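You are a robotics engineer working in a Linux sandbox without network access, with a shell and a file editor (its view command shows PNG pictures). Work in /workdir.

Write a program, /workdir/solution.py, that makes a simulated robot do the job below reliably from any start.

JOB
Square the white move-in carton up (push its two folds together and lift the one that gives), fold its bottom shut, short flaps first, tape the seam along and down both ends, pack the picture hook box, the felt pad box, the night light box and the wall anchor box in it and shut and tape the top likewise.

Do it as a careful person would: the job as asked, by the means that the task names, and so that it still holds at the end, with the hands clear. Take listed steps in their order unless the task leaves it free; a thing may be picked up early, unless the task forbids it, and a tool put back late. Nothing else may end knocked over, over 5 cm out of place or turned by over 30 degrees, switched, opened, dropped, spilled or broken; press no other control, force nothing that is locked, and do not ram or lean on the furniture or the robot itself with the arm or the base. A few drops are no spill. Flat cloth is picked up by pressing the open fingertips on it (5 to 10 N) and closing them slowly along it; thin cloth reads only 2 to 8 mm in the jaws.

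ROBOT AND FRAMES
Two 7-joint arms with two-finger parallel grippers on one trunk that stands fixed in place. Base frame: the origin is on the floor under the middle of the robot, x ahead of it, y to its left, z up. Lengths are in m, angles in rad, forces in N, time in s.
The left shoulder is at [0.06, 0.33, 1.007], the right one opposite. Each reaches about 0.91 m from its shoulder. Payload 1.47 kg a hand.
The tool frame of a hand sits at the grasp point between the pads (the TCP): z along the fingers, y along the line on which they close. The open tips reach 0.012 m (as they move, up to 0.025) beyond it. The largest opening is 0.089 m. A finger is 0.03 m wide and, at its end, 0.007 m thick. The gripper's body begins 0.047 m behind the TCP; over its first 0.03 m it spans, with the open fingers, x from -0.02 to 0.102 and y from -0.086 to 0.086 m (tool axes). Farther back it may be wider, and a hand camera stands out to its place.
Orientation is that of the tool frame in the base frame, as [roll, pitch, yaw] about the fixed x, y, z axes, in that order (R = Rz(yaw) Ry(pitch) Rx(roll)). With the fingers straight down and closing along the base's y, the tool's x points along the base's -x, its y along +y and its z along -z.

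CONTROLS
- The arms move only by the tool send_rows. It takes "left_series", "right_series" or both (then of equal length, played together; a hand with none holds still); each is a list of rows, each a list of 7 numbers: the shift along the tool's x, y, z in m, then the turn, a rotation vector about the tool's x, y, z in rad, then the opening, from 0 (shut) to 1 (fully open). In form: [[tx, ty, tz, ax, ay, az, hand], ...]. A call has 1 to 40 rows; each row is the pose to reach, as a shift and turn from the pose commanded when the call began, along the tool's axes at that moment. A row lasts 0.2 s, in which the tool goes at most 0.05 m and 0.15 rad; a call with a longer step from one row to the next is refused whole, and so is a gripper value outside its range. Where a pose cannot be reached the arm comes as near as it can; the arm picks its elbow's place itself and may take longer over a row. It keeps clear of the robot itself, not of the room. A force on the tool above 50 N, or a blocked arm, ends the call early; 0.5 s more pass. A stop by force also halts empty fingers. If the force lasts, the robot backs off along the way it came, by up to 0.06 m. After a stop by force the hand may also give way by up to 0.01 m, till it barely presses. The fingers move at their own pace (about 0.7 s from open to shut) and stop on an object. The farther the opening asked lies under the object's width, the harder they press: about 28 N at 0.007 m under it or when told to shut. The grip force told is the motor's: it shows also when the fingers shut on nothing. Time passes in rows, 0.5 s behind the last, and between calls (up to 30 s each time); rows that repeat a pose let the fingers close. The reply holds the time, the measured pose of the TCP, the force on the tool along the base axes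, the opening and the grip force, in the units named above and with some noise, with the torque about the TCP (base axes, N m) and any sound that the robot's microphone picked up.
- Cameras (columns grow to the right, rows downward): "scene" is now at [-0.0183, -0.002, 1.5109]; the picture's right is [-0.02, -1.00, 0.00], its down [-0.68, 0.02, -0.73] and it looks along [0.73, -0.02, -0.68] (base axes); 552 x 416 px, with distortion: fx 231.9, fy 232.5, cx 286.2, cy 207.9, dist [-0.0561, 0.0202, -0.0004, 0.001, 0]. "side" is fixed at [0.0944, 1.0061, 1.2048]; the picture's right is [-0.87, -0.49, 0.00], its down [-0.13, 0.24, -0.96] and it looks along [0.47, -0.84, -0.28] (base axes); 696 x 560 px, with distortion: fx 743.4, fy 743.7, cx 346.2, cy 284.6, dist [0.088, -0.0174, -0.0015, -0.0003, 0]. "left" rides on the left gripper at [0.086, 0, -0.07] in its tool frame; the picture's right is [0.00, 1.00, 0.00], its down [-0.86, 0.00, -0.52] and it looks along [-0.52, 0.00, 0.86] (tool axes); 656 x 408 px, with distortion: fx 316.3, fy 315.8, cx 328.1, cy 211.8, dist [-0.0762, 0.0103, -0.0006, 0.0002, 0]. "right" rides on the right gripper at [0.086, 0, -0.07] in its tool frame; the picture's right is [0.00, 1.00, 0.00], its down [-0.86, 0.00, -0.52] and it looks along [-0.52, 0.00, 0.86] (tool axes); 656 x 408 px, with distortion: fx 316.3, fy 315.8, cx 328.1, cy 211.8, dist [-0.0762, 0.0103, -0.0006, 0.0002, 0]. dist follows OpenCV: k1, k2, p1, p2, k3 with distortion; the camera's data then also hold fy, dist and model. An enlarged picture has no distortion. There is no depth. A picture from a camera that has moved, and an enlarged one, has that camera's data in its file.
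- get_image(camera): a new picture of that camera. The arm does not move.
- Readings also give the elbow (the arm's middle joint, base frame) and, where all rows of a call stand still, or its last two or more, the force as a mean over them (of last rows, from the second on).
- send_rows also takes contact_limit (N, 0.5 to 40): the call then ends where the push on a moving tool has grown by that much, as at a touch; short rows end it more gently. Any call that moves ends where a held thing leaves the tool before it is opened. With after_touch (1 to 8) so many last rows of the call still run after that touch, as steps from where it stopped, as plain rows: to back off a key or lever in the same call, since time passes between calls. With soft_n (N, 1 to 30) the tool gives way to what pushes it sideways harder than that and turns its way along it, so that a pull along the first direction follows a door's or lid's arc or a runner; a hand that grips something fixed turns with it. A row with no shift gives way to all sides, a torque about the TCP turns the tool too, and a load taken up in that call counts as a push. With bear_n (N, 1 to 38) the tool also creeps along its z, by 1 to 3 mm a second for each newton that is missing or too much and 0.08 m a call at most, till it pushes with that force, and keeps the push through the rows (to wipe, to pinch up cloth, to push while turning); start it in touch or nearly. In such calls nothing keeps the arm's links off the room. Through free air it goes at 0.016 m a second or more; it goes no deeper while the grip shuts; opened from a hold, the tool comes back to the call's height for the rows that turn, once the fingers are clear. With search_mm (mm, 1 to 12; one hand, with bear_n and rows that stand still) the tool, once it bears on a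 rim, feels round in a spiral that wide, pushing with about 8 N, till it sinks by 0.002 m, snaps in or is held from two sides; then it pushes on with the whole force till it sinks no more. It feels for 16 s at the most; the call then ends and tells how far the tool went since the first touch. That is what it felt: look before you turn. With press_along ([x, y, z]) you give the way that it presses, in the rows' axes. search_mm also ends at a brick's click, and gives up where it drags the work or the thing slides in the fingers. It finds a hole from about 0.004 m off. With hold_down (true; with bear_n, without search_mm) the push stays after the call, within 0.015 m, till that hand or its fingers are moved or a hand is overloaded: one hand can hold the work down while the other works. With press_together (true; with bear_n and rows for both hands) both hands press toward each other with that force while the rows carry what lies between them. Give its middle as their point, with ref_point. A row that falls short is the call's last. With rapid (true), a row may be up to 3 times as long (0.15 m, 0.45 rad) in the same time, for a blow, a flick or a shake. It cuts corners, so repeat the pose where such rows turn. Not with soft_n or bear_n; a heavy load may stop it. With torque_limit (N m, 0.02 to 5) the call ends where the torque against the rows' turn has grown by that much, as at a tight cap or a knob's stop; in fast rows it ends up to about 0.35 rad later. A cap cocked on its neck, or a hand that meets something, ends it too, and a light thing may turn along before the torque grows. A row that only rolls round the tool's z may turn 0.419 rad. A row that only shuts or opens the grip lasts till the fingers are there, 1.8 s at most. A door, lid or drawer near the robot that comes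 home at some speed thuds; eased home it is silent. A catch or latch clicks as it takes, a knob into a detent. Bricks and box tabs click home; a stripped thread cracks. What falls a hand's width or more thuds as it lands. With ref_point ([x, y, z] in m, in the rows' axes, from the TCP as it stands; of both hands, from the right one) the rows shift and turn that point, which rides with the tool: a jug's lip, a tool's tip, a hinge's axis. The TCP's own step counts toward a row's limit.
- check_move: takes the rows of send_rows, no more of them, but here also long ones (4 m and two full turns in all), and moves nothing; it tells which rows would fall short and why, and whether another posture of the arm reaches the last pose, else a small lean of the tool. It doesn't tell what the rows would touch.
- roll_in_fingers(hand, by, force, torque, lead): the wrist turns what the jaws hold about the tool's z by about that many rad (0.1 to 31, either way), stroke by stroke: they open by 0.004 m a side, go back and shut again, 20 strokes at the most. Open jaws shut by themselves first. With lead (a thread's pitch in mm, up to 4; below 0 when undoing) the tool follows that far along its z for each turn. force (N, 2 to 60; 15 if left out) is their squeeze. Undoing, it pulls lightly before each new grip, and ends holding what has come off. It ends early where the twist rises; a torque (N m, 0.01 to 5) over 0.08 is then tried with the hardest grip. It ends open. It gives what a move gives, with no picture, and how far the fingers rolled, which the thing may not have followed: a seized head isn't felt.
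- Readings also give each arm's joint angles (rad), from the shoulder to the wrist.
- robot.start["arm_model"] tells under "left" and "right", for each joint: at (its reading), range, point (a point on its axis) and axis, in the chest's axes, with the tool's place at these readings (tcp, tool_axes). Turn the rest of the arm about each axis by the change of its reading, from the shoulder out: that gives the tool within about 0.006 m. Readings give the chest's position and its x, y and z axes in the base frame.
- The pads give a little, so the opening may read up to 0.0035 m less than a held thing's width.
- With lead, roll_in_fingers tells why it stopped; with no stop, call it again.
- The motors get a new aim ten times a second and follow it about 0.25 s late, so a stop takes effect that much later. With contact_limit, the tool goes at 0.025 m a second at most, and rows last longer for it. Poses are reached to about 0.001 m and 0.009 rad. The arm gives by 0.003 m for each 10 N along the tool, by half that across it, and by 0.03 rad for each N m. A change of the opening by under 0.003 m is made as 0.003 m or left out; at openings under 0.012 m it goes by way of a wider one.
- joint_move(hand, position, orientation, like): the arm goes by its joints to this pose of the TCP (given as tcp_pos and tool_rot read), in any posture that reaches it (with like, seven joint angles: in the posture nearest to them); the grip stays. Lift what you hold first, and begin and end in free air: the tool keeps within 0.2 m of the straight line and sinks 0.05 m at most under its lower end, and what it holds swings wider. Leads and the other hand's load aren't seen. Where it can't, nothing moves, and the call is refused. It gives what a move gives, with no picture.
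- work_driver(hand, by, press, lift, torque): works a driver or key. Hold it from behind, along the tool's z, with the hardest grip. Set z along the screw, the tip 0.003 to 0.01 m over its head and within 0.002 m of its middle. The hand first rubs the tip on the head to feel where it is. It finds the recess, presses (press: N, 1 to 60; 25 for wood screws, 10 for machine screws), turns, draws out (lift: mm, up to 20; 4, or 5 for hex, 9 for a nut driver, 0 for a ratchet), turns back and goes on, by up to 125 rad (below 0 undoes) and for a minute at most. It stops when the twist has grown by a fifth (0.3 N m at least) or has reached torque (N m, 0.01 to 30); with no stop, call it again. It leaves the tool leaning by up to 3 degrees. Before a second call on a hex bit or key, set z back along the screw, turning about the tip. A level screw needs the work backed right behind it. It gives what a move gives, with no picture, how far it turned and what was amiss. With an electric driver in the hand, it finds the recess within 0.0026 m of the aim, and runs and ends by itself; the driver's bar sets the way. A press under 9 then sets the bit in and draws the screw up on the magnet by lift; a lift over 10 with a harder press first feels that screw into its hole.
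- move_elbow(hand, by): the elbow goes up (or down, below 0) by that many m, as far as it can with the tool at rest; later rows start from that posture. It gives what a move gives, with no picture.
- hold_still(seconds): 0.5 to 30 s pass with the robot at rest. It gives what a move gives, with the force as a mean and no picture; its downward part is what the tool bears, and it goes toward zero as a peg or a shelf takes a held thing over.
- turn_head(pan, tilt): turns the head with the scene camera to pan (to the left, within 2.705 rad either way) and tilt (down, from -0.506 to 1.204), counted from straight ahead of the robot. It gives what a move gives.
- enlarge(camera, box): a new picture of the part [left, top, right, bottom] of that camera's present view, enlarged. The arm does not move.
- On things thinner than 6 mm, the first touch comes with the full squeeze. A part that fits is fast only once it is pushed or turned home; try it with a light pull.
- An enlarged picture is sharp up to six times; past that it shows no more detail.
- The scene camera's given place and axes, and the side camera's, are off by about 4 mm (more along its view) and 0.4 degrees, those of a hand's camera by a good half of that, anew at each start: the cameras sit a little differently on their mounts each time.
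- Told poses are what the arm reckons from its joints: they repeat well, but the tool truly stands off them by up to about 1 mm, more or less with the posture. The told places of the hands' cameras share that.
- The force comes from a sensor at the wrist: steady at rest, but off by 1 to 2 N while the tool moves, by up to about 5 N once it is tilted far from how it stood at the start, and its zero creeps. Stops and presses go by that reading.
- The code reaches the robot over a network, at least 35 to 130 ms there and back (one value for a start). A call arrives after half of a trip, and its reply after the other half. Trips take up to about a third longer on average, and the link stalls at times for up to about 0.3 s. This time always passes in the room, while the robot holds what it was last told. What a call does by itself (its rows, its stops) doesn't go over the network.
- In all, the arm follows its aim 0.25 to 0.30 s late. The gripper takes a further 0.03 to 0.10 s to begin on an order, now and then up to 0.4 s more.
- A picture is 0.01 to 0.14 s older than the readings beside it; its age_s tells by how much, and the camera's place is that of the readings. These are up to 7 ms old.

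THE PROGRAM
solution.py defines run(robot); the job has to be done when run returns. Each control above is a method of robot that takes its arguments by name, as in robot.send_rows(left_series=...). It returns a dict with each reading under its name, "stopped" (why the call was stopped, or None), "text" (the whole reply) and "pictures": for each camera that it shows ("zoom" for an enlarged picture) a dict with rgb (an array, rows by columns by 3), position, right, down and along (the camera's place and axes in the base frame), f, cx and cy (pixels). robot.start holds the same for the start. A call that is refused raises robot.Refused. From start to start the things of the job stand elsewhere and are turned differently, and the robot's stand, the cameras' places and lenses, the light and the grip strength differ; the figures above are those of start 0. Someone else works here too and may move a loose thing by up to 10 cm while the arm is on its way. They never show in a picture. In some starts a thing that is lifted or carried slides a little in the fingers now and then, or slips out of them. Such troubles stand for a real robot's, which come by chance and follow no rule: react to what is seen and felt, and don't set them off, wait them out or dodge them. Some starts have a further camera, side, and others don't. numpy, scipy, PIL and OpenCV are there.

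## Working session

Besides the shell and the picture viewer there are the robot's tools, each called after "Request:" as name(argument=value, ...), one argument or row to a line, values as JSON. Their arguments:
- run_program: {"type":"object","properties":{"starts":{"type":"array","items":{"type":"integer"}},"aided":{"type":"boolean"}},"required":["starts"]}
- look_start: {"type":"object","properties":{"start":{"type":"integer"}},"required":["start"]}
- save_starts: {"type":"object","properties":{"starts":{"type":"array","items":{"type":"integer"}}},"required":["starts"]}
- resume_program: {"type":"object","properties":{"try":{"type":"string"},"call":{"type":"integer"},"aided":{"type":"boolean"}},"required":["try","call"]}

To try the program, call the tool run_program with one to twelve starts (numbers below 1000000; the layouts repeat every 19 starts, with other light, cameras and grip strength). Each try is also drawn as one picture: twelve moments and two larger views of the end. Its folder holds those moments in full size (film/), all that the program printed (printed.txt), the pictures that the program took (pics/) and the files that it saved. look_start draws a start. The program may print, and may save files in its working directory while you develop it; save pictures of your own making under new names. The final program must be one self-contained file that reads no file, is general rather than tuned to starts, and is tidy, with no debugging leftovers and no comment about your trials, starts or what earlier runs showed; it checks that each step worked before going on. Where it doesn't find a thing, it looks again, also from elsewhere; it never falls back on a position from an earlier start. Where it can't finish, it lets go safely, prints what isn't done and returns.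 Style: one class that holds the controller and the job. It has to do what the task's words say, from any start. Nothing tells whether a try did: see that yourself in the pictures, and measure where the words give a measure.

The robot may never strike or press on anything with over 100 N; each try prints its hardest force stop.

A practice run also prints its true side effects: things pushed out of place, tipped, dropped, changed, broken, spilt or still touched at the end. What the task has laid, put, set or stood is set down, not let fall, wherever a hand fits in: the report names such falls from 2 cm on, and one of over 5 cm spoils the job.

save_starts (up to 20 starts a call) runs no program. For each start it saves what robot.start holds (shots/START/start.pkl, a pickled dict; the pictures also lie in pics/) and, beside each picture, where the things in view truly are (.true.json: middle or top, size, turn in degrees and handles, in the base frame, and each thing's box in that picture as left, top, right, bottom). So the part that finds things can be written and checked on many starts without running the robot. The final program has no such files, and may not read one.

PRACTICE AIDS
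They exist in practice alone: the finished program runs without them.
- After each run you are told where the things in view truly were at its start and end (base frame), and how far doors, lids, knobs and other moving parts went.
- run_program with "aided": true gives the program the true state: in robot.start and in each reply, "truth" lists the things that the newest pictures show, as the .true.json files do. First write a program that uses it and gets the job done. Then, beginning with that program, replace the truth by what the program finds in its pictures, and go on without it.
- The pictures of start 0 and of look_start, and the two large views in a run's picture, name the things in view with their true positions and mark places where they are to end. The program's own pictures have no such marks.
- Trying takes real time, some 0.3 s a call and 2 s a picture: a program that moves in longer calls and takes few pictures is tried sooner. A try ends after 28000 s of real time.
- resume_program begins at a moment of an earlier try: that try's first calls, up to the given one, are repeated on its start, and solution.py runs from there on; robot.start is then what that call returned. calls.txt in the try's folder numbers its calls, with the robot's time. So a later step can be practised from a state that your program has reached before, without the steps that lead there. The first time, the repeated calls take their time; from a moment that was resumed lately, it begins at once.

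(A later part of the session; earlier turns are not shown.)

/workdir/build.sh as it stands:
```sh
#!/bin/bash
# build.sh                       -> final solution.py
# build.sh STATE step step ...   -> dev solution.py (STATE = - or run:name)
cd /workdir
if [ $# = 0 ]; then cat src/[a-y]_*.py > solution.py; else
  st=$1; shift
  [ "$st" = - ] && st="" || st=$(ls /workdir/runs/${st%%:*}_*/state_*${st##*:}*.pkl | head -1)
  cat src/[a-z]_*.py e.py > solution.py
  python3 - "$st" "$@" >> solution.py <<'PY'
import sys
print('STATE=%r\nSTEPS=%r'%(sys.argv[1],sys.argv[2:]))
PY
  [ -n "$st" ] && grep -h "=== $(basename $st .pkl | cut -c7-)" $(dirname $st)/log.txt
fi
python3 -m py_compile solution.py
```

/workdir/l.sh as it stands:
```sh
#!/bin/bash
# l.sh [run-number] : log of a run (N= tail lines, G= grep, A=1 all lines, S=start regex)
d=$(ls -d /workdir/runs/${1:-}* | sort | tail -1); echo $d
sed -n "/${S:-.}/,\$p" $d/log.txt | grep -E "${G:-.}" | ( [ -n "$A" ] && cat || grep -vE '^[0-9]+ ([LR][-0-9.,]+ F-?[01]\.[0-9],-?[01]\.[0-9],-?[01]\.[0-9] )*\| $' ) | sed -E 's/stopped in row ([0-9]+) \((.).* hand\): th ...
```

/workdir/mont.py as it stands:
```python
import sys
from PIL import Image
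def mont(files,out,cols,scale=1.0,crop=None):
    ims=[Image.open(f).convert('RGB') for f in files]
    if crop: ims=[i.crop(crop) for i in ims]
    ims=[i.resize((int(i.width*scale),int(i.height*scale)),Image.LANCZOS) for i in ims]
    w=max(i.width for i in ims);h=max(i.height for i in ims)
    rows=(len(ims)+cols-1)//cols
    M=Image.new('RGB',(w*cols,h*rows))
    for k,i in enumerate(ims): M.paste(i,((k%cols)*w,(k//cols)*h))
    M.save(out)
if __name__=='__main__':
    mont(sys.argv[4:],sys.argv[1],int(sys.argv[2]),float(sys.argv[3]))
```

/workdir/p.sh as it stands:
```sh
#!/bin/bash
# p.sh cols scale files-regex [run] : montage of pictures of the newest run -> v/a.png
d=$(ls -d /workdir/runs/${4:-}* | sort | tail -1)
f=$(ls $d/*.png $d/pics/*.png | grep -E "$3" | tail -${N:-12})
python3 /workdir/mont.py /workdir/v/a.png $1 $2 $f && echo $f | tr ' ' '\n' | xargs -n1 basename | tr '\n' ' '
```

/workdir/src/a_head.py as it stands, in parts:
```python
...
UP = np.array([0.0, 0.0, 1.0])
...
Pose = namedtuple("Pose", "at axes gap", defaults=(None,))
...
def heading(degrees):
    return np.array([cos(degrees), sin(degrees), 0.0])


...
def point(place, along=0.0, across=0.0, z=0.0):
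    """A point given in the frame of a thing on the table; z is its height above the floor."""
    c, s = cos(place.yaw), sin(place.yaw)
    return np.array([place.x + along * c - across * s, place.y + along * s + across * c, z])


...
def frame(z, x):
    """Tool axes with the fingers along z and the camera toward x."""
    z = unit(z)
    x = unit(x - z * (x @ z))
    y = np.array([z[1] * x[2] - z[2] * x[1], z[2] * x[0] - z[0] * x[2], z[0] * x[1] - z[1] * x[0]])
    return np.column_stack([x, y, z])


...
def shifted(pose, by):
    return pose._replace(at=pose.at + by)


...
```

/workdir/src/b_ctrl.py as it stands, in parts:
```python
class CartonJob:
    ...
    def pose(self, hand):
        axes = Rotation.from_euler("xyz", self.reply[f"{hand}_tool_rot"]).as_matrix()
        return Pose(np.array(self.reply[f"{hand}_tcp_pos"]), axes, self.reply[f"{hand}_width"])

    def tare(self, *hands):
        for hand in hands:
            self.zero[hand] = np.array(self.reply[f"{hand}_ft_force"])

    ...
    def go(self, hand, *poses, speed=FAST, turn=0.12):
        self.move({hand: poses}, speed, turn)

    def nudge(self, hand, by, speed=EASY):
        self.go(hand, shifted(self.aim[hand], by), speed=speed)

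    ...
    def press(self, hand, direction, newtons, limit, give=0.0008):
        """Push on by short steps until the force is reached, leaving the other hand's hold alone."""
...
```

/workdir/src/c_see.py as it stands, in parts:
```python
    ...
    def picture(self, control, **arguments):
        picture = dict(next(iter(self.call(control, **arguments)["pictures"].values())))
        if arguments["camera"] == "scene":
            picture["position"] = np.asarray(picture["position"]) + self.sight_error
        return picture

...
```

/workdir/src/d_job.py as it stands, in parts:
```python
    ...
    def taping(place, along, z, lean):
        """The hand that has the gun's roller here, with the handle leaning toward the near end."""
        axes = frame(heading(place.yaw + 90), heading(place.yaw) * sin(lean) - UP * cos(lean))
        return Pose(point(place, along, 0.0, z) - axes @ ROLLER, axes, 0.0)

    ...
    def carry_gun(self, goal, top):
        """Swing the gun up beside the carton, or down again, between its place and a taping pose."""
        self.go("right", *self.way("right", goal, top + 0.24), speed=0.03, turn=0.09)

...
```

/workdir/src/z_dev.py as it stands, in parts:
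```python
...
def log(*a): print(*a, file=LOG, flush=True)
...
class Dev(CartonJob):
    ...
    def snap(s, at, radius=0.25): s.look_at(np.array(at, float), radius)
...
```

Request:
resume_program(
  try="037_start0",
  call=122,
  aided=true,
)

```text
start 0: the program ran to its end; ended at 294 s after 16 calls; force stops 0; side effects: mk carton front bottom is still touched; mk carton back bottom is still touched; picture: runs/039_start0/film.png
truly, at the start (base frame, m): white move-in carton middle [0.69, -0.23, 0.742], turned -90.0 degrees; picture hook box middle [0.805, 0.281, 0.766], turned -172.0 degrees; white move-in carton inside top [0.645, -0.23, 0.818], turned -90.0 degrees; felt pad box middle [0.69, 0.264, 0.763], turned -172.0 degrees; night light box middle [0.82, 0.182, 0.768], turned -172.0 degrees; wall anchor box middle [0.705, 0.165, 0.765], turned -172.0 degrees; white move-in carton left bottom flap middle [0.605, -0.195, 0.748], turned to 0.0 degrees (shut 90.0, open 0.0); white move-in carton front bottom flap middle [0.601, -0.23, 0.742], turned to 0.0 degrees (shut 90.0, open 0.0); white move-in carton back bottom flap middle [0.601, -0.38, 0.751], turned to 0.0 degrees (shut 90.0, open 0.0); white move-in carton right bottom flap middle [0.605, -0.415, 0.744], turned to -0.0 degrees (shut 90.0, open 0.0); white move-in carton left wall middle [0.69, -0.195, 0.748], turned to 2.0 degrees (shut 90.0, open 0.0); white move-in carton back wall middle [0.69, -0.38, 0.751], turned to 178.0 degrees (shut 90.0, open 0.0); white move-in carton left top flap middle [0.775, -0.195, 0.748], turned to 0.0 degrees (shut 90.0, open 0.0); white move-in carton front top flap middle [0.779, -0.23, 0.742], turned to 0.0 degrees (shut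 90.0, open 0.0); white move-in carton back top flap middle [0.779, -0.38, 0.751], turned to 0.0 degrees (shut 90.0, open 0.0); spares board middle [0.755, 0.223, 0.744], turned -172.0 degrees
truly, at the end (base frame, m): white move-in carton middle [0.622, -0.147, 0.871], turned -38.0 degrees; picture hook box middle [0.805, 0.281, 0.766], turned -172.0 degrees; white move-in carton inside top [0.671, -0.088, 0.916], turned -38.0 degrees; felt pad box middle [0.69, 0.264, 0.763], turned -172.0 degrees; night light box middle [0.82, 0.182, 0.768], turned -172.0 degrees; wall anchor box middle [0.705, 0.165, 0.765], turned -172.0 degrees; white move-in carton left bottom flap middle [0.613, -0.041, 0.917], turned to 96.7 degrees (shut 90.0, open 0.0); white move-in carton back bottom flap middle [0.697, -0.056, 0.934], turned to 71.4 degrees (shut 90.0, open 0.0); white move-in carton front bottom flap middle [0.646, -0.121, 0.936], turned to 67.7 degrees (shut 90.0, open 0.0); red tape gun middle [0.723, -0.118, 0.975], turned 93.0 degrees; white move-in carton left wall middle [0.582, -0.017, 0.877], turned to 90.2 degrees (shut 90.0, open 0.0); white move-in carton back wall middle [0.717, -0.025, 0.871], turned to 89.8 degrees (shut 90.0, open 0.0); white move-in carton right bottom flap middle [0.729, -0.133, 0.915], turned to 89.3 degrees (shut 90.0, open 0.0); white move-in carton right wall middle [0.757, -0.155, 0.866], turned to 90.2 degrees (shut 90.0, open 0.0); white move-in carton left top flap middle [0.578, -0.014, 0.792], turned to -0.0 degrees (shut 90.0, open 0.0); white move-in carton back top flap middle [0.712, -0.025, 0.783], turned to 4.2 degrees (shut 90.0, open 0.0)
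truly, parts that move: white move-in carton left bottom flap turns from 90 (shut) to 0 (open) degrees: 0 at the start, 0 to 97.5 on the way, 96.7 at the end; white move-in carton front bottom flap turns from 90 (shut) to 0 (open) degrees: 0 at the start, 0 to 90.3 on the way, 67.7 at the end; white move-in carton back bottom flap turns from 90 (shut) to 0 (open) degrees: 0 at the start, 0 to 90.3 on the way, 71.4 at the end; white move-in carton right bottom flap turns from 90 (shut) to 0 (open) degrees: -0 at the start, -0 to 90.3 on the way, 89.3 at the end; white move-in carton left wall turns from 90 (shut) to 0 (open) degrees: 2 at the start, 2 to 90.2 on the way, 90.2 at the end; white move-in carton back wall turns from 90 (shut) to 0 (open) degrees: 178 at the start, 89.8 to 178 on the way, 89.8 at the end; white move-in carton left top flap turns from 90 (shut) to 0 (open) degrees: 0 at the start, 0 to 0 on the way, -0 at the end; white move-in carton front top flap turns from 90 (shut) to 0 (open) degrees: 0 at the start, -0.7 to 0.7 on the way, -0.7 at the end
```

```bash
cd /workdir; ./l.sh; ./p.sh 2 0.9 'zoom|right'
```

```text
/workdir/runs/039_start0
=== 0_lay_tape call 122 t=264 carton (0.6210,-0.1235,-26.7)
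123 L0.567,-0.101,0.943 F2.3,-0.1,-14.0 w0.0612 R0.734,-0.345,1.159 F0.3,3.6,4.2 w0.0220 | C=0.587,-0.193,0.866/-27/90 kbf=90 ktf=2 fbf=90 ftf=1 lbf=98 lw=88 rbf=90 pad=0.690,0.264,0.763/-172/0 ligh=0.820,0.182,0.768/-172/0 hook=0
124 R0.774,-0.203,1.157 F0.5,4.8,4.6 w0.0220 | 
125 R0.773,-0.204,1.058 F0.8,4.8,4.2 w0.0220 | 
126 R0.770,-0.202,1.058 F-0.1,-0.3,0.6 w0.0220 | 
127 R0.768,-0.201,1.058 F-0.4,-0.1,0.4 w0.0220 | 
128 R0.766,-0.200,1.057 F-1.9,0.5,0.5 w0.0220 | 
129 R0.765,-0.199,1.058 F-2.2,0.8,0.7 w0.0220 | 
130 R0.738,-0.185,1.128 F-0.8,-0.1,0.2 w0.0220 | 
131 R0.738,-0.186,1.128 F-0.9,0.7,-4.0 w0.0220 | 
132 R0.738,-0.186,1.128 F-0.9,0.8,-6.2 w0.0220 | 
133 R0.738,-0.186,1.128 F-1.0,0.8,-6.2 w0.0220 | 
134 R0.738,-0.186,1.128 F-1.2,0.4,-5.7 w0.0220 | 
135 R0.676,-0.154,1.127 F-1.3,0.3,-6.5 w0.0220 | 
136 L0.567,-0.099,0.962 F0.8,0.9,-0.5 | fbf=64
137 L0.636,-0.051,0.972 F1.2,1.4,-0.5 w0.0052 R0.676,-0.155,1.125 F-0.4,-0.2,-3.5 LEFT-TOOL r | C=0.622,-0.147,0.871/-38/90 kbf=71 ktf=4 fbf=68 ftf=-1 lbf=97 lw=90 rbf=89
File "solution.py", line 1122, in lay_tape File "solution.py", line 451, in go File "solution.py", line 447, in move <run_path>.Trouble: LEFT-TOOL r
=== fail call 137 t=294 carton (0.6210,-0.1235,-26.7)
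178_zoom.png 
```

View /workdir/v/a.png

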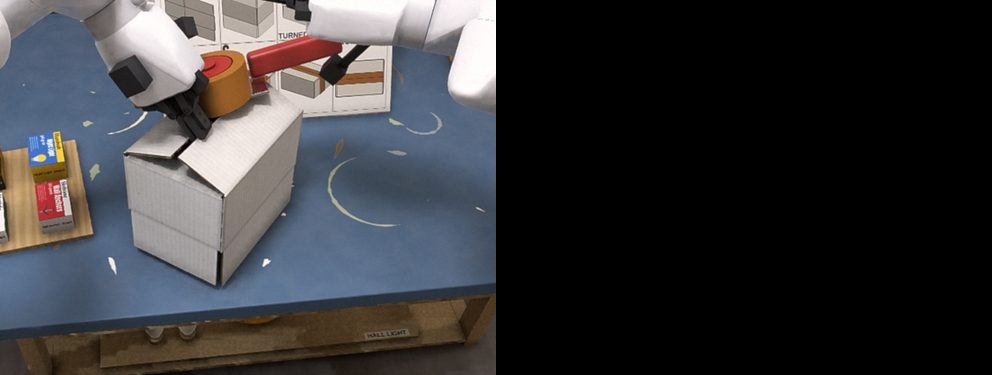

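```bash
cd /workdir; ls runs/039*/film runs/038*/film; cat runs/039*/calls.txt | tail -18; cat runs/038*/calls.txt | sed -n 122,136p
```

```text
runs/038_start0/film:
00_189s.png
01_203s.png
02_216s.png
03_228s.png
04_241s.png
05_257s.png
06_257s.png
07_273s.png
08_288s.png
09_303s.png
10_319s.png
11_320s.png

runs/039_start0/film:
00_262s.png
01_262s.png
02_276s.png
03_276s.png
04_276s.png
05_276s.png
06_292s.png
07_292s.png
08_292s.png
09_292s.png
10_294s.png
11_294s.png
121 262.8 s send_rows
122 264.0 s send_rows
123 271.0 s send_rows
124 273.9 s send_rows
125 275.7 s send_rows
126 277.3 s send_rows
127 278.1 s send_rows
128 278.9 s send_rows
129 279.6 s send_rows
130 283.8 s send_rows
131 284.6 s send_rows
132 285.4 s send_rows
133 286.1 s send_rows
134 286.9 s send_rows
135 289.9 s send_rows
136 291.9 s send_rows
137 293.9 s send_rows
138 293.9 s enlarge
122 263.4 s send_rows
123 270.2 s send_rows
124 273.3 s send_rows
125 275.1 s send_rows
126 275.9 s send_rows
127 276.7 s send_rows
128 277.4 s send_rows
129 278.2 s send_rows
130 282.6 s send_rows
131 283.4 s send_rows
132 284.2 s send_rows
133 284.9 s send_rows
134 287.7 s send_rows
135 288.9 s send_rows
136 291.0 s send_rows
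```

View /workdir/runs/039_start0/film.png

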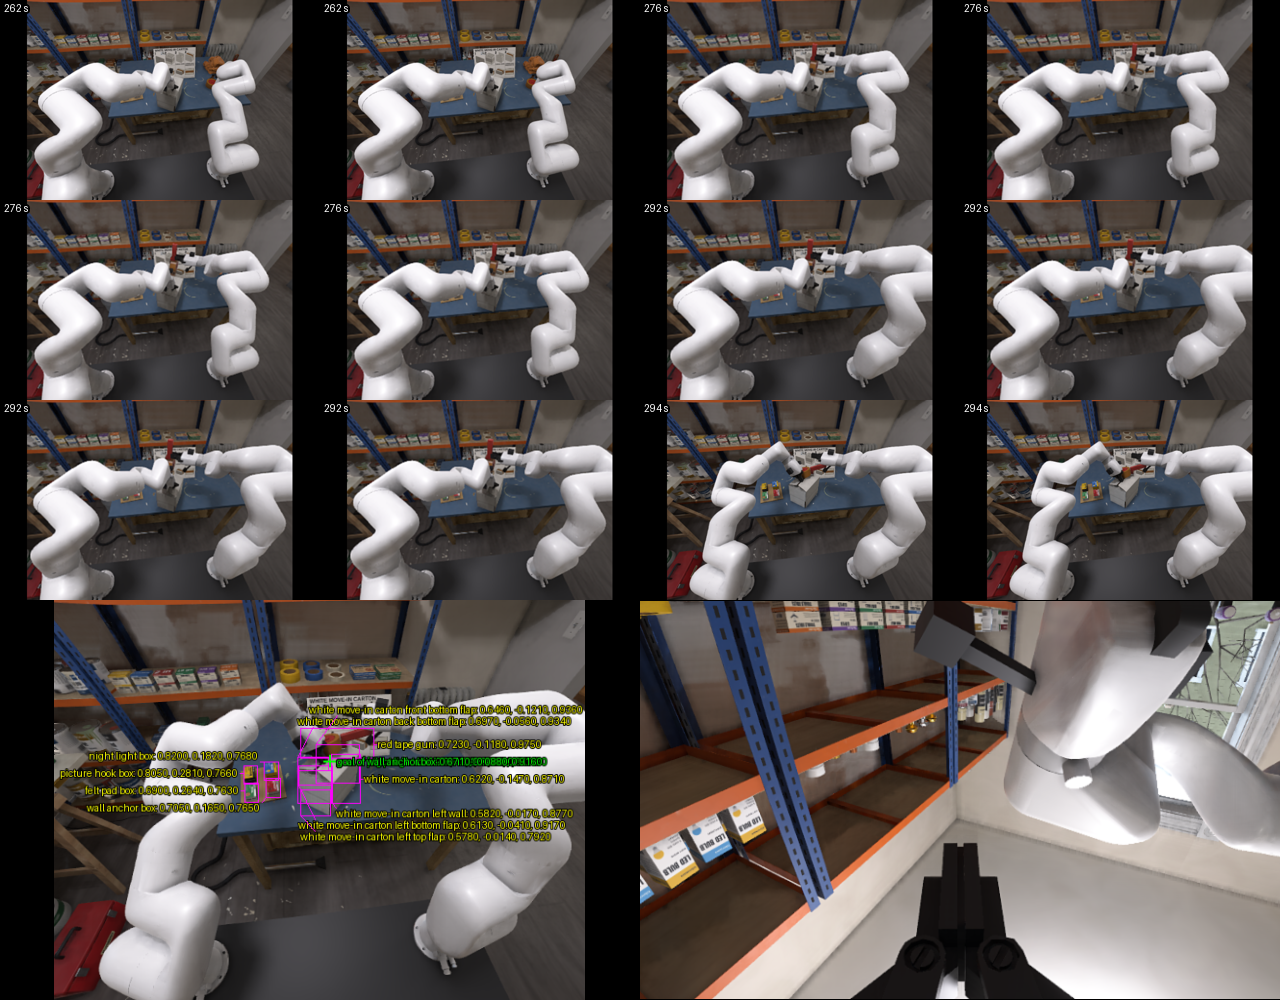

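```bash
cd /workdir; for r in 020 021; do sed -n '/^def run/,$p' runs/${r}_*/solution.py | cut -c1-200 | head -30; sed -E 's/\| C.*gun/| gun/; s/w0.0[0-9]+//g' runs/${r}_*/log.txt | cut -c1-200 | tail -32; done
```

```text
def run(robot):
    b=B(robot); b.op['left']=0.07/0.089; b.op['right']=0
    u=A([cosd(-100),sind(-100),0]); T=-u; w=A([0.503,-0.319,0.92])+u*0.002
    b.go('right',*gpose(w+u*0.002-Z*0.065,T,0),step=0.004); b.hold(1)
    b.go('right',*gpose(w+u*0.002-Z*0.035,T,0),step=0.004)
    b.go('right',*gpose(w+u*0.002-Z*0.003,T,0),step=0.004)
    for a in(25,50,70,90): b.go('right',*gpose(w+u*(0.0125-0.010*cosd(a))*cosd(a)+Z*(0.0125-0.003)*sind(a),T,0),step=0.003)
    for k in range(3): b.go('right',*gpose(w-u*0.025*(k+1)+Z*0.009,T,0),step=0.005)
    b.hold(0.5)
    b.zoom('scene',w,0.2)
    b.go('right',*gpose(w-u*0.085+Z*0.04,T,0),step=0.005)
    b.zoom('scene',w,0.2)
1 t=213.2 R[0.4992, -0.4463, 1.0507] F[0.0, 0.2, 0.2] w0.0  | C[0.449, -0.192, 0.866]y-100.0t90 kbf=90.3 ktf=2.8 fbf=90.3 lbf=92.5 lw=87.4 rbf=90 rw=87.4
2 t=218.4 R[0.4923, -0.3547, 1.0534] F[-0.1, 0.5, 0.1] w0.0  | C[0.449, -0.192, 0.866]y-100.0t90 kbf=90.3 ktf=2.7 fbf=90.3 lbf=92.5 lw=87.4 rbf=90 rw=87.4
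3 t=220.0 L[0.5213, -0.1456, 0.9386] F[-1.4, -0.5, 16.0]  R[0.4922, -0.3548, 1.0532] F[-0.1, 0.1, 0.1] w0.0 hold | C[0.449, -0.192, 0.866]y-100.0t90 kbf=90.3 ktf=2.7 fbf=90.3 lbf=92.5 lw=87.4 rbf=90 r
4 t=222.2 R[0.492, -0.3551, 1.0833] F[0.0, 0.0, 0.0] w0.0  | C[0.449, -0.192, 0.866]y-100.0t90 kbf=90.3 ktf=2.7 fbf=90.3 lbf=92.5 lw=87.4 rbf=90 rw=87.4
5 t=224.4 R[0.4923, -0.3553, 1.1149] F[0.0, 0.0, 0.0] w0.0  | C[0.449, -0.192, 0.866]y-100.0t90 kbf=90.3 ktf=2.7 fbf=90.3 lbf=92.5 lw=87.4 rbf=90 rw=87.4
6 t=225.7 R[0.4924, -0.3561, 1.1217] F[-0.2, 0.0, 0.0] w0.0  | C[0.449, -0.192, 0.866]y-100.0t90 kbf=90.3 ktf=2.7 fbf=90.3 lbf=92.5 lw=87.4 rbf=90 rw=87.4
7 t=226.7 R[0.4916, -0.3573, 1.1253] F[0.0, 0.2, 0.1] w0.0  | C[0.449, -0.192, 0.866]y-100.0t90 kbf=90.3 ktf=2.7 fbf=90.3 lbf=92.5 lw=87.4 rbf=90 rw=87.4
8 t=227.5 R[0.4921, -0.3562, 1.1266] F[-0.1, 0.1, 0.0] w0.0  | C[0.449, -0.192, 0.866]y-100.0t90 kbf=90.3 ktf=2.7 fbf=90.3 lbf=92.5 lw=87.4 rbf=90 rw=87.4
9 t=228.6 R[0.4923, -0.3527, 1.127] F[-0.1, 0.0, 0.1] w0.0  | C[0.449, -0.192, 0.866]y-100.0t90 kbf=90.3 ktf=2.7 fbf=90.3 lbf=92.5 lw=87.4 rbf=90 rw=87.4
10 t=230.4 R[0.4966, -0.3285, 1.1266] F[0.0, 0.1, 0.3] w0.0  | C[0.449, -0.192, 0.866]y-100.0t90 kbf=90.3 ktf=2.7 fbf=90.3 lbf=92.5 lw=87.4 rbf=90 rw=87.4
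11 t=232.0 R[0.5008, -0.3043, 1.1269] F[0.1, 0.0, 0.0] w0.0  | C[0.449, -0.192, 0.866]y-100.0t90 kbf=90.3 ktf=2.7 fbf=90.3 lbf=92.5 lw=87.4 rbf=90 rw=87.4
12 t=233.7 R[0.5053, -0.279, 1.1273] F[0.1, -0.2, 0.2] w0.0  | C[0.449, -0.192, 0.866]y-100.0t90 kbf=90.3 ktf=2.7 fbf=90.3 lbf=92.5 lw=87.4 rbf=90 rw=87.4
13 t=234.7 L[0.5213, -0.1456, 0.9386] F[-1.5, -0.4, 16.0]  R[0.5053, -0.2794, 1.1273] F[0.0, -0.3, 0.2] w0.0 hold | C[0.449, -0.192, 0.866]y-100.0t90 kbf=90.3 ktf=2.7 fbf=90.3 lbf=92.5 lw=87.4 rbf=90 
16 t=236.9 R[0.5065, -0.2696, 1.1581] F[0.0, 0.2, 0.2] w0.0  | C[0.449, -0.192, 0.866]y-100.0t90 kbf=90.3 ktf=2.7 fbf=90.3 lbf=92.5 lw=87.4 rbf=90 rw=87.4
def run(robot):
    b=B(robot)
    b.go('left',b.cmd['left'][0]-Z*0.007,step=0.003); b.go('left',b.cmd['left'][0]-Z*0.004,step=0.003)
    g=A([0.562,-0.592,0.773])
    b.go('right',g+[-0.04,0,0.2],FWD); b.go('right',g+[-0.04,0,0.14],Rg); log(b.last['right_joint angles'])
    b.go('right',g+[-0.04,0,0.04],op=0.55)
    b.go('right',g,step=0.02); log(b.last['right_joint angles'])
    b.go('right',op=0)
    b.go('right',g+[0,0,0.06],step=0.01)
    b.go('right',g+[-0.03,0.02,0.33],step=0.03); log(b.last['right_joint angles'])
    u=A([cosd(-100),sind(-100),0]); T=-u; w=A([0.503,-0.319,0.92])+u*0.002
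    p1,R1=gpose(w+u*0.15-Z*0.03,T,0); p0=b.cmd['right'][0]
    b.path(right=[(p0+(p1-p0)*k/6,rot(Z,-10*k/6)@Rg@rot(Z,-30*k)) for k in range(1,7)]+[(p1,R1)])
    log(b.last['right_joint angles'])
    if 'out of reach' in b.last['text']: return
    b.go('right',*gpose(w+u*0.025-Z*0.065,T,0))
    b.go('right',*gpose(w+u*0.002-Z*0.065,T,0),step=0.004); b.hold(1)
    b.go('right',*gpose(w+u*0.002-Z*0.035,T,0),step=0.004)
    b.go('right',*gpose(w+u*0.002-Z*0.003,T,0),step=0.004)
    for a in(25,50,70,90): b.go('right',*gpose(w+u*(0.0125-0.010*cosd(a))*cosd(a)+Z*(0.0125-0.003)*sind(a),T,0),step=0.003)
    for k in range(3): b.go('right',*gpose(w-u*0.025*(k+1)+Z*0.009,T,0),step=0.005)
    b.hold(0.5)
    b.zoom('scene',w,0.2)
    b.go('right',*gpose(w-u*0.085+Z*0.04,T,0),step=0.005)
    b.zoom('scene',w,0.2)
1 t=188.5 L[0.5212, -0.145, 0.9396] F[-1.5, 0.2, 13.4]   | C[0.448, -0.192, 0.866]y-100.0t90 kbf=90.2 ktf=2.1 fbf=90.2 ftf=0.6 lbf=92.5 lw=87.4 rbf=89.9 rw=87.4
2 t=189.5 L[0.5216, -0.1453, 0.9391] F[-1.2, -0.8, 16.6]   lerr[-0.0004 -0.0013  0.0054] | C[0.449, -0.192, 0.866]y-100.0t90 kbf=90.3 ktf=2.6 fbf=90.3 lbf=92.5 lw=87.4 rbf=90 rw=87.4
3 t=193.7 R[0.523, -0.592, 0.9728] F[0.0, 0.3, 0.0] w0.0  | C[0.449, -0.192, 0.866]y-100.0t90 kbf=90.3 ktf=2.6 fbf=90.3 lbf=92.5 lw=87.4 rbf=90 rw=87.4
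4 t=195.8 R[0.5224, -0.5923, 0.9124] F[-0.2, -0.1, 0.2] w0.0  | C[0.449, -0.192, 0.866]y-100.0t90 kbf=90.3 fbf=90.3 lbf=92.5 lw=87.4 rbf=90 rw=87.4
[-0.492, 0.045, -0.068, 2.339, 1.431, 0.394, -1.836]
5 t=197.0 R[0.5223, -0.592, 0.8128] F[-0.1, -0.1, 0.0]   | C[0.449, -0.192, 0.866]y-100.0t90 kbf=90.3 fbf=90.3 lbf=92.5 lw=87.4 rbf=90 rw=87.4
6 t=199.0 R[0.562, -0.5918, 0.7722] F[0.0, 0.2, 0.2]   | C[0.449, -0.192, 0.866]y-100.0t90 kbf=90.3 fbf=90.3 lbf=92.5 lw=87.4 rbf=90 rw=87.4
[-0.463, 0.485, -0.065, 2.122, 1.997, 0.424, -2.396]
7 t=200.3 R[0.5615, -0.5918, 0.7724] F[-1.2, 0.5, 1.4]   | C[0.449, -0.192, 0.866]y-100.0t90 kbf=90.3 fbf=90.3 lbf=92.5 lw=87.4 rbf=90 rw=87.4
8 t=202.1 R[0.5616, -0.5916, 0.8325] F[-0.2, 0.1, -4.1]   | gun[0.619, -0.575, 0.829]y0.0t0
9 t=205.5 R[0.5327, -0.5724, 1.1021] F[-0.1, 0.2, -4.1]   | gun[0.59, -0.555, 1.099]y0.0t0
[-0.511, -0.255, -0.061, 2.204, 0.7, 0.618, -1.037]
10 t=211.2 R[0.4796, -0.5126, 1.0903] F[0.1, -0.1, -3.9]   | gun[0.481, -0.509, 1.03]y72.0t86
11 t=213.2 R[0.4694, -0.5004, 1.0876] F[-0.1, 0.1, -4.0]   | gun[0.469, -0.518, 1.03]y138.0t90
[0.199, -0.738, -0.602, 2.571, -0.485, 0.461, -3.046]
12 t=214.6 R[0.4907, -0.3778, 1.0524] F[-0.2, 0.0, -4.0]   | gun[0.491, -0.396, 0.995]y141.0t90
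13 t=216.4 R[0.4942, -0.3578, 1.0517] F[-1.4, -4.3, -3.8]   rerr[ 0.0006 -0.0029 -0.0013] | gun[0.494, -0.378, 0.995]y-109.0t90
14 t=218.0 L[0.5215, -0.1454, 0.939] F[-1.4, -0.5, 16.0]  R[0.4945, -0.3575, 1.0518] F[-1.4, -4.2, -3.8]  hold | gun[0.494, -0.377, 0.995]y-110.0t90
15 t=220.2 R[0.4945, -0.3575, 1.0816] F[-1.3, -4.1, -4.2]   rerr[ 0.0009 -0.0026 -0.0014] heard: rip | gun[0.494, -0.377, 1.025]y-108.0t90
16 t=222.4 R[0.4947, -0.3572, 1.114] F[-0.9, -4.0, -4.5]   heard: rip | gun[0.495, -0.377, 1.057]y-108.0t90
17 t=223.7 R[0.4945, -0.3566, 1.1221] F[-0.2, -1.4, -3.4]   | gun[0.495, -0.375, 1.065]y-104.0t90
18 t=224.7 R[0.4943, -0.3562, 1.1253] F[0.0, -0.2, -3.9]   | gun[0.495, -0.375, 1.068]y-109.0t90
19 t=225.5 R[0.4944, -0.3565, 1.1265] F[-0.1, 0.1, -4.0]   | gun[0.495, -0.375, 1.069]y-109.0t90
20 t=226.7 R[0.4955, -0.3532, 1.128] F[0.0, -0.4, -3.1]   | gun[0.496, -0.372, 1.071]y-98.0t90
21 t=228.6 R[0.4992, -0.3277, 1.1296] F[0.0, -0.7, 3.3]   heard: rip | gun[0.5, -0.346, 1.072]y-87.0t90
22 t=230.2 R[0.5034, -0.3042, 1.1296] F[0.2, -0.8, 3.0]   heard: rip | gun[0.504, -0.322, 1.072]y-82.0t90
23 t=231.8 R[0.5079, -0.2795, 1.1294] F[0.0, -0.9, 3.1]   heard: rip | gun[0.508, -0.298, 1.072]y-89.0t90
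24 t=232.9 L[0.5216, -0.1455, 0.9388] F[-1.3, -0.4, 15.8]  R[0.5079, -0.2794, 1.1294] F[0.0, -0.9, 3.1]  hold | gun[0.508, -0.297, 1.072]y-86.0t90
27 t=235.2 R[0.5101, -0.2693, 1.1581] F[0.0, 0.1, -4.2]   | gun[0.51, -0.288, 1.101]y-121.0t90
```

```bash
cd /workdir; cat > e.py <<'E'
def gunlog(j):
    t=[v for k,v in j.cur.items() if 'gun' in k]
    p=j.pose('right')
    if t: log('   gun in tool', p.axes.T@(np.array(t[0]['centre'])-p.at), {k:v for k,v in t[0].items() if k not in('name','centre','box')}, 'torque',j.reply['right_wrist_torque'])
def exp(j):
    place=j.carton; way=heading(place.yaw); top=0.9187; end=0.12425
    j.carry_gun(j.taping(place, end + 0.014, top + 0.04, 0), top)
    j.go("right", j.taping(place, end + 0.014, top - 0.09, 0), speed=0.02)
    j.tare('right'); gunlog(j)
    for f in (1.5,2.5,4):
        j.press('right',-way,f,0.035,0.0012); gunlog(j)
        j.nudge('right',0.03*UP,0.006)
    j.snap(point(place,.11,z=.95),0.15)
E
./build.sh 037:4_lay 'exp(j)'
```

```text
=== 4_lay_tape call 122 t=264 carton (0.6210,-0.1235,-26.7)
```

Request:
resume_program(
  try="037_start0",
  call=122,
  aided=true,
)

```text
start 0: the program ran to its end; ended at 288 s after 17 calls; force stops 0; side effects: mk carton back bottom is still touched; mk carton front bottom is still touched; mk gun is still touched; picture: runs/040_start0/film.png
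truly, at the start (base frame, m): white move-in carton middle [0.69, -0.23, 0.742], turned -90.0 degrees; picture hook box middle [0.805, 0.281, 0.766], turned -172.0 degrees; white move-in carton inside top [0.645, -0.23, 0.818], turned -90.0 degrees; felt pad box middle [0.69, 0.264, 0.763], turned -172.0 degrees; night light box middle [0.82, 0.182, 0.768], turned -172.0 degrees; wall anchor box middle [0.705, 0.165, 0.765], turned -172.0 degrees; white move-in carton left bottom flap middle [0.605, -0.195, 0.748], turned to 0.0 degrees (shut 90.0, open 0.0); white move-in carton front bottom flap middle [0.601, -0.23, 0.742], turned to 0.0 degrees (shut 90.0, open 0.0); white move-in carton back bottom flap middle [0.601, -0.38, 0.751], turned to 0.0 degrees (shut 90.0, open 0.0); white move-in carton right bottom flap middle [0.605, -0.415, 0.744], turned to -0.0 degrees (shut 90.0, open 0.0); white move-in carton left wall middle [0.69, -0.195, 0.748], turned to 2.0 degrees (shut 90.0, open 0.0); white move-in carton back wall middle [0.69, -0.38, 0.751], turned to 178.0 degrees (shut 90.0, open 0.0); white move-in carton left top flap middle [0.775, -0.195, 0.748], turned to 0.0 degrees (shut 90.0, open 0.0); white move-in carton front top flap middle [0.779, -0.23, 0.742], turned to 0.0 degrees (shut 90.0, open 0.0); white move-in carton back top flap middle [0.779, -0.38, 0.751], turned to 0.0 degrees (shut 90.0, open 0.0); spares board middle [0.755, 0.223, 0.744], turned -172.0 degrees
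truly, at the end (base frame, m): white move-in carton middle [0.587, -0.193, 0.866], turned -27.0 degrees; picture hook box middle [0.805, 0.281, 0.766], turned -172.0 degrees; white move-in carton inside top [0.622, -0.125, 0.911], turned -27.0 degrees; felt pad box middle [0.69, 0.264, 0.763], turned -172.0 degrees; night light box middle [0.82, 0.182, 0.768], turned -172.0 degrees; wall anchor box middle [0.705, 0.165, 0.765], turned -172.0 degrees; white move-in carton left bottom flap middle [0.558, -0.094, 0.908], turned to 97.5 degrees (shut 90.0, open 0.0); white move-in carton front bottom flap middle [0.605, -0.159, 0.917], turned to 90.3 degrees (shut 90.0, open 0.0); white move-in carton back bottom flap middle [0.644, -0.093, 0.917], turned to 90.3 degrees (shut 90.0, open 0.0); red tape gun middle [0.78, -0.203, 1.061], turned -10.0 degrees; white move-in carton left wall middle [0.525, -0.076, 0.866], turned to 87.6 degrees (shut 90.0, open 0.0); white move-in carton back wall middle [0.662, -0.059, 0.866], turned to 92.4 degrees (shut 90.0, open 0.0); white move-in carton right bottom flap middle [0.691, -0.158, 0.913], turned to 90.3 degrees (shut 90.0, open 0.0); white move-in carton left top flap middle [0.525, -0.076, 0.782], turned to -0.0 degrees (shut 90.0, open 0.0); white move-in carton front top flap middle [0.588, -0.193, 0.778], turned to 0.7 degrees (shut 90.0, open 0.0); white move-in carton right wall middle [0.725, -0.176, 0.866], turned to 87.6 degrees (shut 90.0, open 0.0)
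truly, parts that move: white move-in carton left bottom flap turns from 90 (shut) to 0 (open) degrees: 0 at the start, 0 to 97.5 on the way, 97.5 at the end; white move-in carton front bottom flap turns from 90 (shut) to 0 (open) degrees: 0 at the start, 0 to 90.3 on the way, 90.3 at the end; white move-in carton back bottom flap turns from 90 (shut) to 0 (open) degrees: 0 at the start, 0 to 90.3 on the way, 90.3 at the end; white move-in carton right bottom flap turns from 90 (shut) to 0 (open) degrees: -0 at the start, -0 to 90.3 on the way, 90.3 at the end; white move-in carton left wall turns from 90 (shut) to 0 (open) degrees: 2 at the start, 2 to 87.6 on the way, 87.6 at the end; white move-in carton back wall turns from 90 (shut) to 0 (open) degrees: 178 at the start, 92.4 to 178 on the way, 92.4 at the end; white move-in carton left top flap turns from 90 (shut) to 0 (open) degrees: 0 at the start, 0 to 0 on the way, -0 at the end; white move-in carton front top flap turns from 90 (shut) to 0 (open) degrees: 0 at the start, 0 to 0.7 on the way, 0.7 at the end
```

```bash
cd /workdir; W=330 ./l.sh
```

```text
/workdir/runs/040_start0
=== 0_exp call 122 t=264 carton (0.6210,-0.1235,-26.7)
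123 L0.567,-0.101,0.943 F2.8,-0.6,-14.5 w0.0612 R0.733,-0.345,1.159 F1.0,3.9,4.4 w0.0220 | C=0.587,-0.193,0.866/-27/90 kbf=90 ktf=2 fbf=90 ftf=1 lbf=98 lw=88 rbf=90 pad=0.690,0.264,0.763/-172/0 ligh=0.820,0.182,0.768/-172/0 hook=0.805,0.281,0.766/-172/0 anch=0.705,0.165,0.765/-172/0
124 R0.772,-0.203,1.158 F0.8,4.5,5.0 w0.0220 | 
125 R0.773,-0.204,1.028 F0.5,4.9,4.8 w0.0220 | 
   gun in tool [ 0.0571 -0.0178  0.0034] {'size': [0.307, 0.125, 0.058], 'yaw': 129.0, 'tilt': 90, 'foot_top_z': [0.817, 1.124], 'handles': [[0.775, -0.201, 1.064]]} torque [0.19, 0.03, 0.2]
126 R0.772,-0.202,1.028 F0.0,-0.3,-0.2 w0.0220 | 
127 R0.769,-0.202,1.028 F0.0,-0.1,0.0 w0.0220 | 
128 R0.768,-0.201,1.027 F0.0,-0.3,0.0 w0.0220 | 
129 R0.766,-0.200,1.027 F0.0,-0.2,-0.1 w0.0220 | 
130 R0.765,-0.199,1.028 F-0.7,-0.2,0.3 w0.0220 | 
131 R0.764,-0.200,1.027 F-1.8,0.9,-0.3 w0.0220 | 
132 R0.764,-0.199,1.027 F-2.0,1.0,-0.3 w0.0220 | 
133 R0.765,-0.199,1.027 F-1.5,0.6,-0.1 w0.0220 | 
   gun in tool [ 0.0572 -0.0177  0.004 ] {'size': [0.307, 0.125, 0.058], 'yaw': 27.0, 'tilt': 90, 'foot_top_z': [0.817, 1.124], 'handles': [[0.767, -0.196, 1.064]]} torque [0.01, -0.23, 0.18]
134 R0.765,-0.199,1.058 F-1.4,0.3,0.2 w0.0220 | 
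135 R0.764,-0.200,1.057 F-2.1,0.8,0.5 w0.0220 | 
   gun in tool [ 0.0571 -0.0178  0.0043] {'size': [0.307, 0.125, 0.058], 'yaw': -4.0, 'tilt': 90, 'foot_top_z': [0.846, 1.154], 'handles': [[0.765, -0.196, 1.093]]} torque [-0.05, -0.4, 0.14]
136 R0.764,-0.199,1.087 F-1.9,0.5,0.3 w0.0220 | 
137 R0.762,-0.199,1.088 F-3.2,1.2,0.1 w0.0220 | 
   gun in tool [ 0.0571 -0.0176  0.0037] {'size': [0.307, 0.125, 0.058], 'yaw': -16.0, 'tilt': 90, 'foot_top_z': [0.877, 1.186], 'handles': [[0.763, -0.196, 1.125]]} torque [-0.13, -0.57, 0.14]
138 R0.762,-0.198,1.118 F-2.3,1.1,-1.8 w0.0220 | 
=== end call 139 t=288 carton (0.6210,-0.1235,-26.7)
```

```bash
cd /workdir; cat > e.py <<'E'
def exp(j):
    place=j.carton; way=heading(place.yaw); top=0.9187; end=0.12425
    j.carry_gun(j.taping(place, end + 0.014, top + 0.04, 0), top)
    j.go("right", j.taping(place, end + 0.014, top - 0.085, 0), speed=0.02)
    j.tare('right')
    j.nudge('right',-way*0.018,0.004)
    for k in range(4):
        j.nudge('right',0.032*UP,0.006)
        j.nudge('right',-0.032*UP+way*0.0,0.006) if 'rip' not in j.sounds else None
        if 'rip' in j.sounds: break
        j.nudge('right',-way*0.002,0.004)
    j.nudge('right',0.032*UP,0.006)
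    j.nudge('right',way*0.03,0.006)
    j.go('left',shifted(j.aim['left'],0.1*UP)._replace(gap=0.07))
    j.go('left',Pose(point(place,0.17,0.15,1.0),frame(-UP*0.6-heading(place.yaw+90)*0.8-way*0.3,way),0.089))
    j.picture('get_image',camera='left')
E
./build.sh 037:4_lay 'exp(j)'
```

```text
=== 4_lay_tape call 122 t=264 carton (0.6210,-0.1235,-26.7)
```

Request:
resume_program(
  try="037_start0",
  call=122,
  aided=true,
)

```text
start 0: the program ran to its end; ended at 301 s after 22 calls; force stops 0; side effects: mk gun is still touched; picture: runs/041_start0/film.png
truly, at the start (base frame, m): white move-in carton middle [0.69, -0.23, 0.742], turned -90.0 degrees; picture hook box middle [0.805, 0.281, 0.766], turned -172.0 degrees; white move-in carton inside top [0.645, -0.23, 0.818], turned -90.0 degrees; felt pad box middle [0.69, 0.264, 0.763], turned -172.0 degrees; night light box middle [0.82, 0.182, 0.768], turned -172.0 degrees; wall anchor box middle [0.705, 0.165, 0.765], turned -172.0 degrees; white move-in carton left bottom flap middle [0.605, -0.195, 0.748], turned to 0.0 degrees (shut 90.0, open 0.0); white move-in carton front bottom flap middle [0.601, -0.23, 0.742], turned to 0.0 degrees (shut 90.0, open 0.0); white move-in carton back bottom flap middle [0.601, -0.38, 0.751], turned to 0.0 degrees (shut 90.0, open 0.0); white move-in carton right bottom flap middle [0.605, -0.415, 0.744], turned to -0.0 degrees (shut 90.0, open 0.0); white move-in carton left wall middle [0.69, -0.195, 0.748], turned to 2.0 degrees (shut 90.0, open 0.0); white move-in carton back wall middle [0.69, -0.38, 0.751], turned to 178.0 degrees (shut 90.0, open 0.0); white move-in carton left top flap middle [0.775, -0.195, 0.748], turned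 to 0.0 degrees (shut 90.0, open 0.0); white move-in carton front top flap middle [0.779, -0.23, 0.742], turned to 0.0 degrees (shut 90.0, open 0.0); white move-in carton back top flap middle [0.779, -0.38, 0.751], turned to 0.0 degrees (shut 90.0, open 0.0); spares board middle [0.755, 0.223, 0.744], turned -172.0 degrees
truly, at the end (base frame, m): white move-in carton middle [0.586, -0.192, 0.866], turned -26.0 degrees; picture hook box middle [0.805, 0.281, 0.766], turned -172.0 degrees; white move-in carton inside top [0.621, -0.124, 0.911], turned -26.0 degrees; felt pad box middle [0.69, 0.264, 0.763], turned -172.0 degrees; night light box middle [0.82, 0.182, 0.768], turned -172.0 degrees; wall anchor box middle [0.705, 0.165, 0.765], turned -172.0 degrees; white move-in carton back bottom flap middle [0.647, -0.085, 0.94], turned to 53.3 degrees (shut 90.0, open 0.0); red tape gun middle [0.794, -0.21, 1.006], turned 72.0 degrees; white move-in carton right bottom flap middle [0.69, -0.157, 0.914], turned to 89.5 degrees (shut 90.0, open 0.0); white move-in carton front bottom flap middle [0.6, -0.165, 0.94], turned to 53.3 degrees (shut 90.0, open 0.0); white move-in carton back wall middle [0.661, -0.058, 0.866], turned to 92.6 degrees (shut 90.0, open 0.0); white move-in carton left bottom flap middle [0.557, -0.093, 0.908], turned to 97.4 degrees (shut 90.0, open 0.0); white move-in carton right wall middle [0.724, -0.175, 0.866], turned to 87.4 degrees (shut 90.0, open 0.0); white move-in carton left wall middle [0.524, -0.075, 0.866], turned to 87.4 degrees (shut 90.0, open 0.0); white move-in carton back top flap middle [0.66, -0.059, 0.778], turned to 1.7 degrees (shut 90.0, open 0.0); white move-in carton right top flap middle [0.724, -0.175, 0.782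], turned to 0.0 degrees (shut 90.0, open 0.0)
truly, parts that move: white move-in carton left bottom flap turns from 90 (shut) to 0 (open) degrees: 0 at the start, 0 to 97.5 on the way, 97.4 at the end; white move-in carton front bottom flap turns from 90 (shut) to 0 (open) degrees: 0 at the start, 0 to 90.3 on the way, 53.3 at the end; white move-in carton back bottom flap turns from 90 (shut) to 0 (open) degrees: 0 at the start, 0 to 90.3 on the way, 53.3 at the end; white move-in carton right bottom flap turns from 90 (shut) to 0 (open) degrees: -0 at the start, -0 to 90.3 on the way, 89.5 at the end; white move-in carton left wall turns from 90 (shut) to 0 (open) degrees: 2 at the start, 2 to 87.6 on the way, 87.4 at the end; white move-in carton back wall turns from 90 (shut) to 0 (open) degrees: 178 at the start, 92.4 to 178 on the way, 92.6 at the end; white move-in carton left top flap turns from 90 (shut) to 0 (open) degrees: 0 at the start, 0 to 0 on the way, -0 at the end; white move-in carton front top flap turns from 90 (shut) to 0 (open) degrees: 0 at the start, 0 to 0.7 on the way, 0.5 at the end
```

```bash
cd /workdir; W=200 ./l.sh
```

```text
/workdir/runs/041_start0
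=== 0_exp call 122 t=264 carton (0.6210,-0.1235,-26.7)
123 L0.567,-0.101,0.943 F2.8,-0.6,-14.5 w0.0612 R0.733,-0.345,1.159 F1.0,3.9,4.4 w0.0220 | C=0.587,-0.193,0.866/-27/90 kbf=90 ktf=2 fbf=90 ftf=1 lbf=98 lw=88 rbf=90 pad=0.690,0.264,0.763/-172/0 ligh=0
124 R0.772,-0.203,1.158 F0.8,4.5,5.0 w0.0220 | 
125 R0.773,-0.204,1.032 F0.5,4.9,5.0 w0.0220 | 
126 R0.758,-0.198,1.033 F-3.8,1.9,-0.4 w0.0220 | 
127 R0.758,-0.198,1.065 F-3.8,2.1,-0.4 w0.0220 | 
128 R0.759,-0.197,1.034 F-3.9,1.8,-1.0 w0.0220 | 
129 R0.757,-0.197,1.034 F-4.9,2.0,-0.9 w0.0220 | 
130 R0.757,-0.197,1.064 F-4.5,2.2,0.3 w0.0224 | 
131 R0.757,-0.198,1.034 F-4.8,2.1,-0.9 w0.0224 | 
132 R0.756,-0.197,1.033 F-5.3,2.3,-0.8 w0.0224 | 
133 R0.755,-0.198,1.065 F-4.9,2.6,-0.6 w0.0224 | 
134 R0.756,-0.196,1.034 F-5.3,2.3,-0.8 w0.0224 | 
135 R0.754,-0.196,1.034 F-5.8,2.4,-0.4 w0.0224 | 
136 R0.753,-0.196,1.065 F-5.3,2.3,-0.4 w0.0227 | 
137 R0.754,-0.196,1.033 F-4.9,2.4,-0.7 w0.0227 | 
138 R0.752,-0.196,1.034 F-5.7,2.3,-0.5 w0.0227 | 
139 R0.752,-0.195,1.065 F-5.3,2.9,0.2 w0.0227 | 
140 R0.777,-0.205,1.065 F-0.3,-0.5,-0.4 w0.0220 | 
141 L0.566,-0.099,1.031 F0.0,0.2,0.3 | C=0.586,-0.192,0.866/-26/90 kbf=53 fbf=53 ftf=0 lbf=97 lw=87
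142 L0.669,-0.087,1.019 F0.8,-0.1,0.6 left hand out of reach, approached as far as the arm can: row 4 (row 4: the arm is stretched; short by 0.007 m and 0.035 rad) | 
143 L0.668,-0.086,1.018 F0.2,0.1,-0.2 left hand out of reach, approached as far as the arm can: row 1 (row 1: the arm is stretched; short by 0.018 m and 0.07 rad) | 
File "solution.py", line 1242, in exp File "solution.py", line 451, in go File "solution.py", line 443, in move <run_path>.OutOfReach: left hand out of reach, approached as far as the arm can: row 1 (
=== fail call 143 t=301 carton (0.6210,-0.1235,-26.7)
```

```bash
cd /workdir; cp runs/040_start0/solution.py solution.py; tail -2 solution.py
```

```text
STATE='/workdir/runs/037_start0/state_4_lay_tape.pkl'
STEPS=['exp(j)']
```

Request:
resume_program(
  try="038_start0",
  call=122,
  aided=true,
)

```text
start 0: the program ran to its end; ended at 289 s after 18 calls; force stops 0; side effects: mk carton back bottom is still touched; mk carton front bottom is still touched; mk gun is still touched; picture: runs/042_start0/film.png
truly, at the start (base frame, m): white move-in carton middle [0.69, -0.23, 0.742], turned -90.0 degrees; picture hook box middle [0.805, 0.281, 0.766], turned -172.0 degrees; white move-in carton inside top [0.645, -0.23, 0.818], turned -90.0 degrees; felt pad box middle [0.69, 0.264, 0.763], turned -172.0 degrees; night light box middle [0.82, 0.182, 0.768], turned -172.0 degrees; wall anchor box middle [0.705, 0.165, 0.765], turned -172.0 degrees; white move-in carton left bottom flap middle [0.605, -0.195, 0.748], turned to 0.0 degrees (shut 90.0, open 0.0); white move-in carton front bottom flap middle [0.601, -0.23, 0.742], turned to 0.0 degrees (shut 90.0, open 0.0); white move-in carton back bottom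 flap middle [0.601, -0.38, 0.751], turned to 0.0 degrees (shut 90.0, open 0.0); white move-in carton right bottom flap middle [0.605, -0.415, 0.744], turned to -0.0 degrees (shut 90.0, open 0.0); white move-in carton left wall middle [0.69, -0.195, 0.748], turned to 2.0 degrees (shut 90.0, open 0.0); white move-in carton back wall middle [0.69, -0.38, 0.751], turned to 178.0 degrees (shut 90.0, open 0.0); white move-in carton left top flap middle [0.775, -0.195, 0.748], turned to 0.0 degrees (shut 90.0, open 0.0); white move-in carton front top flap middle [0.779, -0.23, 0.742], turned to 0.0 degrees (shut 90.0, open 0.0); white move-in carton back top flap middle [0.779, -0.38, 0.751], turned to 0.0 degrees (shut 90.0, open 0.0); spares board middle [0.755, 0.223, 0.744], turned -172.0 degrees
truly, at the end (base frame, m): white move-in carton middle [0.587, -0.193, 0.866], turned -27.0 degrees; picture hook box middle [0.805, 0.281, 0.766], turned -172.0 degrees; white move-in carton inside top [0.622, -0.125, 0.911], turned -27.0 degrees; felt pad box middle [0.69, 0.264, 0.763], turned -172.0 degrees; night light box middle [0.82, 0.182, 0.768], turned -172.0 degrees; wall anchor box middle [0.705, 0.165, 0.765], turned -172.0 degrees; white move-in carton left bottom flap middle [0.558, -0.094, 0.908], turned to 97.5 degrees (shut 90.0, open 0.0); white move-in carton front bottom flap middle [0.605, -0.159, 0.917], turned to 90.3 degrees (shut 90.0, open 0.0); white move-in carton back bottom flap middle [0.644, -0.093, 0.917], turned to 90.3 degrees (shut 90.0, open 0.0); red tape gun middle [0.781, -0.203, 1.055], turned 33.0 degrees; white move-in carton left wall middle [0.525, -0.076, 0.866], turned to 87.6 degrees (shut 90.0, open 0.0); white move-in carton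 back wall middle [0.662, -0.059, 0.866], turned to 92.4 degrees (shut 90.0, open 0.0); white move-in carton right bottom flap middle [0.691, -0.158, 0.913], turned to 90.3 degrees (shut 90.0, open 0.0); white move-in carton left top flap middle [0.525, -0.076, 0.782], turned to -0.0 degrees (shut 90.0, open 0.0); white move-in carton front top flap middle [0.588, -0.193, 0.778], turned to 0.7 degrees (shut 90.0, open 0.0); white move-in carton right wall middle [0.725, -0.176, 0.866], turned to 87.6 degrees (shut 90.0, open 0.0)
truly, parts that move: white move-in carton left bottom flap turns from 90 (shut) to 0 (open) degrees: 0 at the start, 0 to 97.5 on the way, 97.5 at the end; white move-in carton front bottom flap turns from 90 (shut) to 0 (open) degrees: 0 at the start, 0 to 90.3 on the way, 90.3 at the end; white move-in carton back bottom flap turns from 90 (shut) to 0 (open) degrees: 0 at the start, 0 to 90.3 on the way, 90.3 at the end; white move-in carton right bottom flap turns from 90 (shut) to 0 (open) degrees: -0 at the start, -0 to 90.3 on the way, 90.3 at the end; white move-in carton left wall turns from 90 (shut) to 0 (open) degrees: 2 at the start, 2 to 87.6 on the way, 87.6 at the end; white move-in carton back wall turns from 90 (shut) to 0 (open) degrees: 178 at the start, 92.4 to 178 on the way, 92.4 at the end; white move-in carton left top flap turns from 90 (shut) to 0 (open) degrees: 0 at the start, 0 to 0 on the way, -0 at the end; white move-in carton front top flap turns from 90 (shut) to 0 (open) degrees: 0 at the start, 0 to 0.7 on the way, 0.7 at the end
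```

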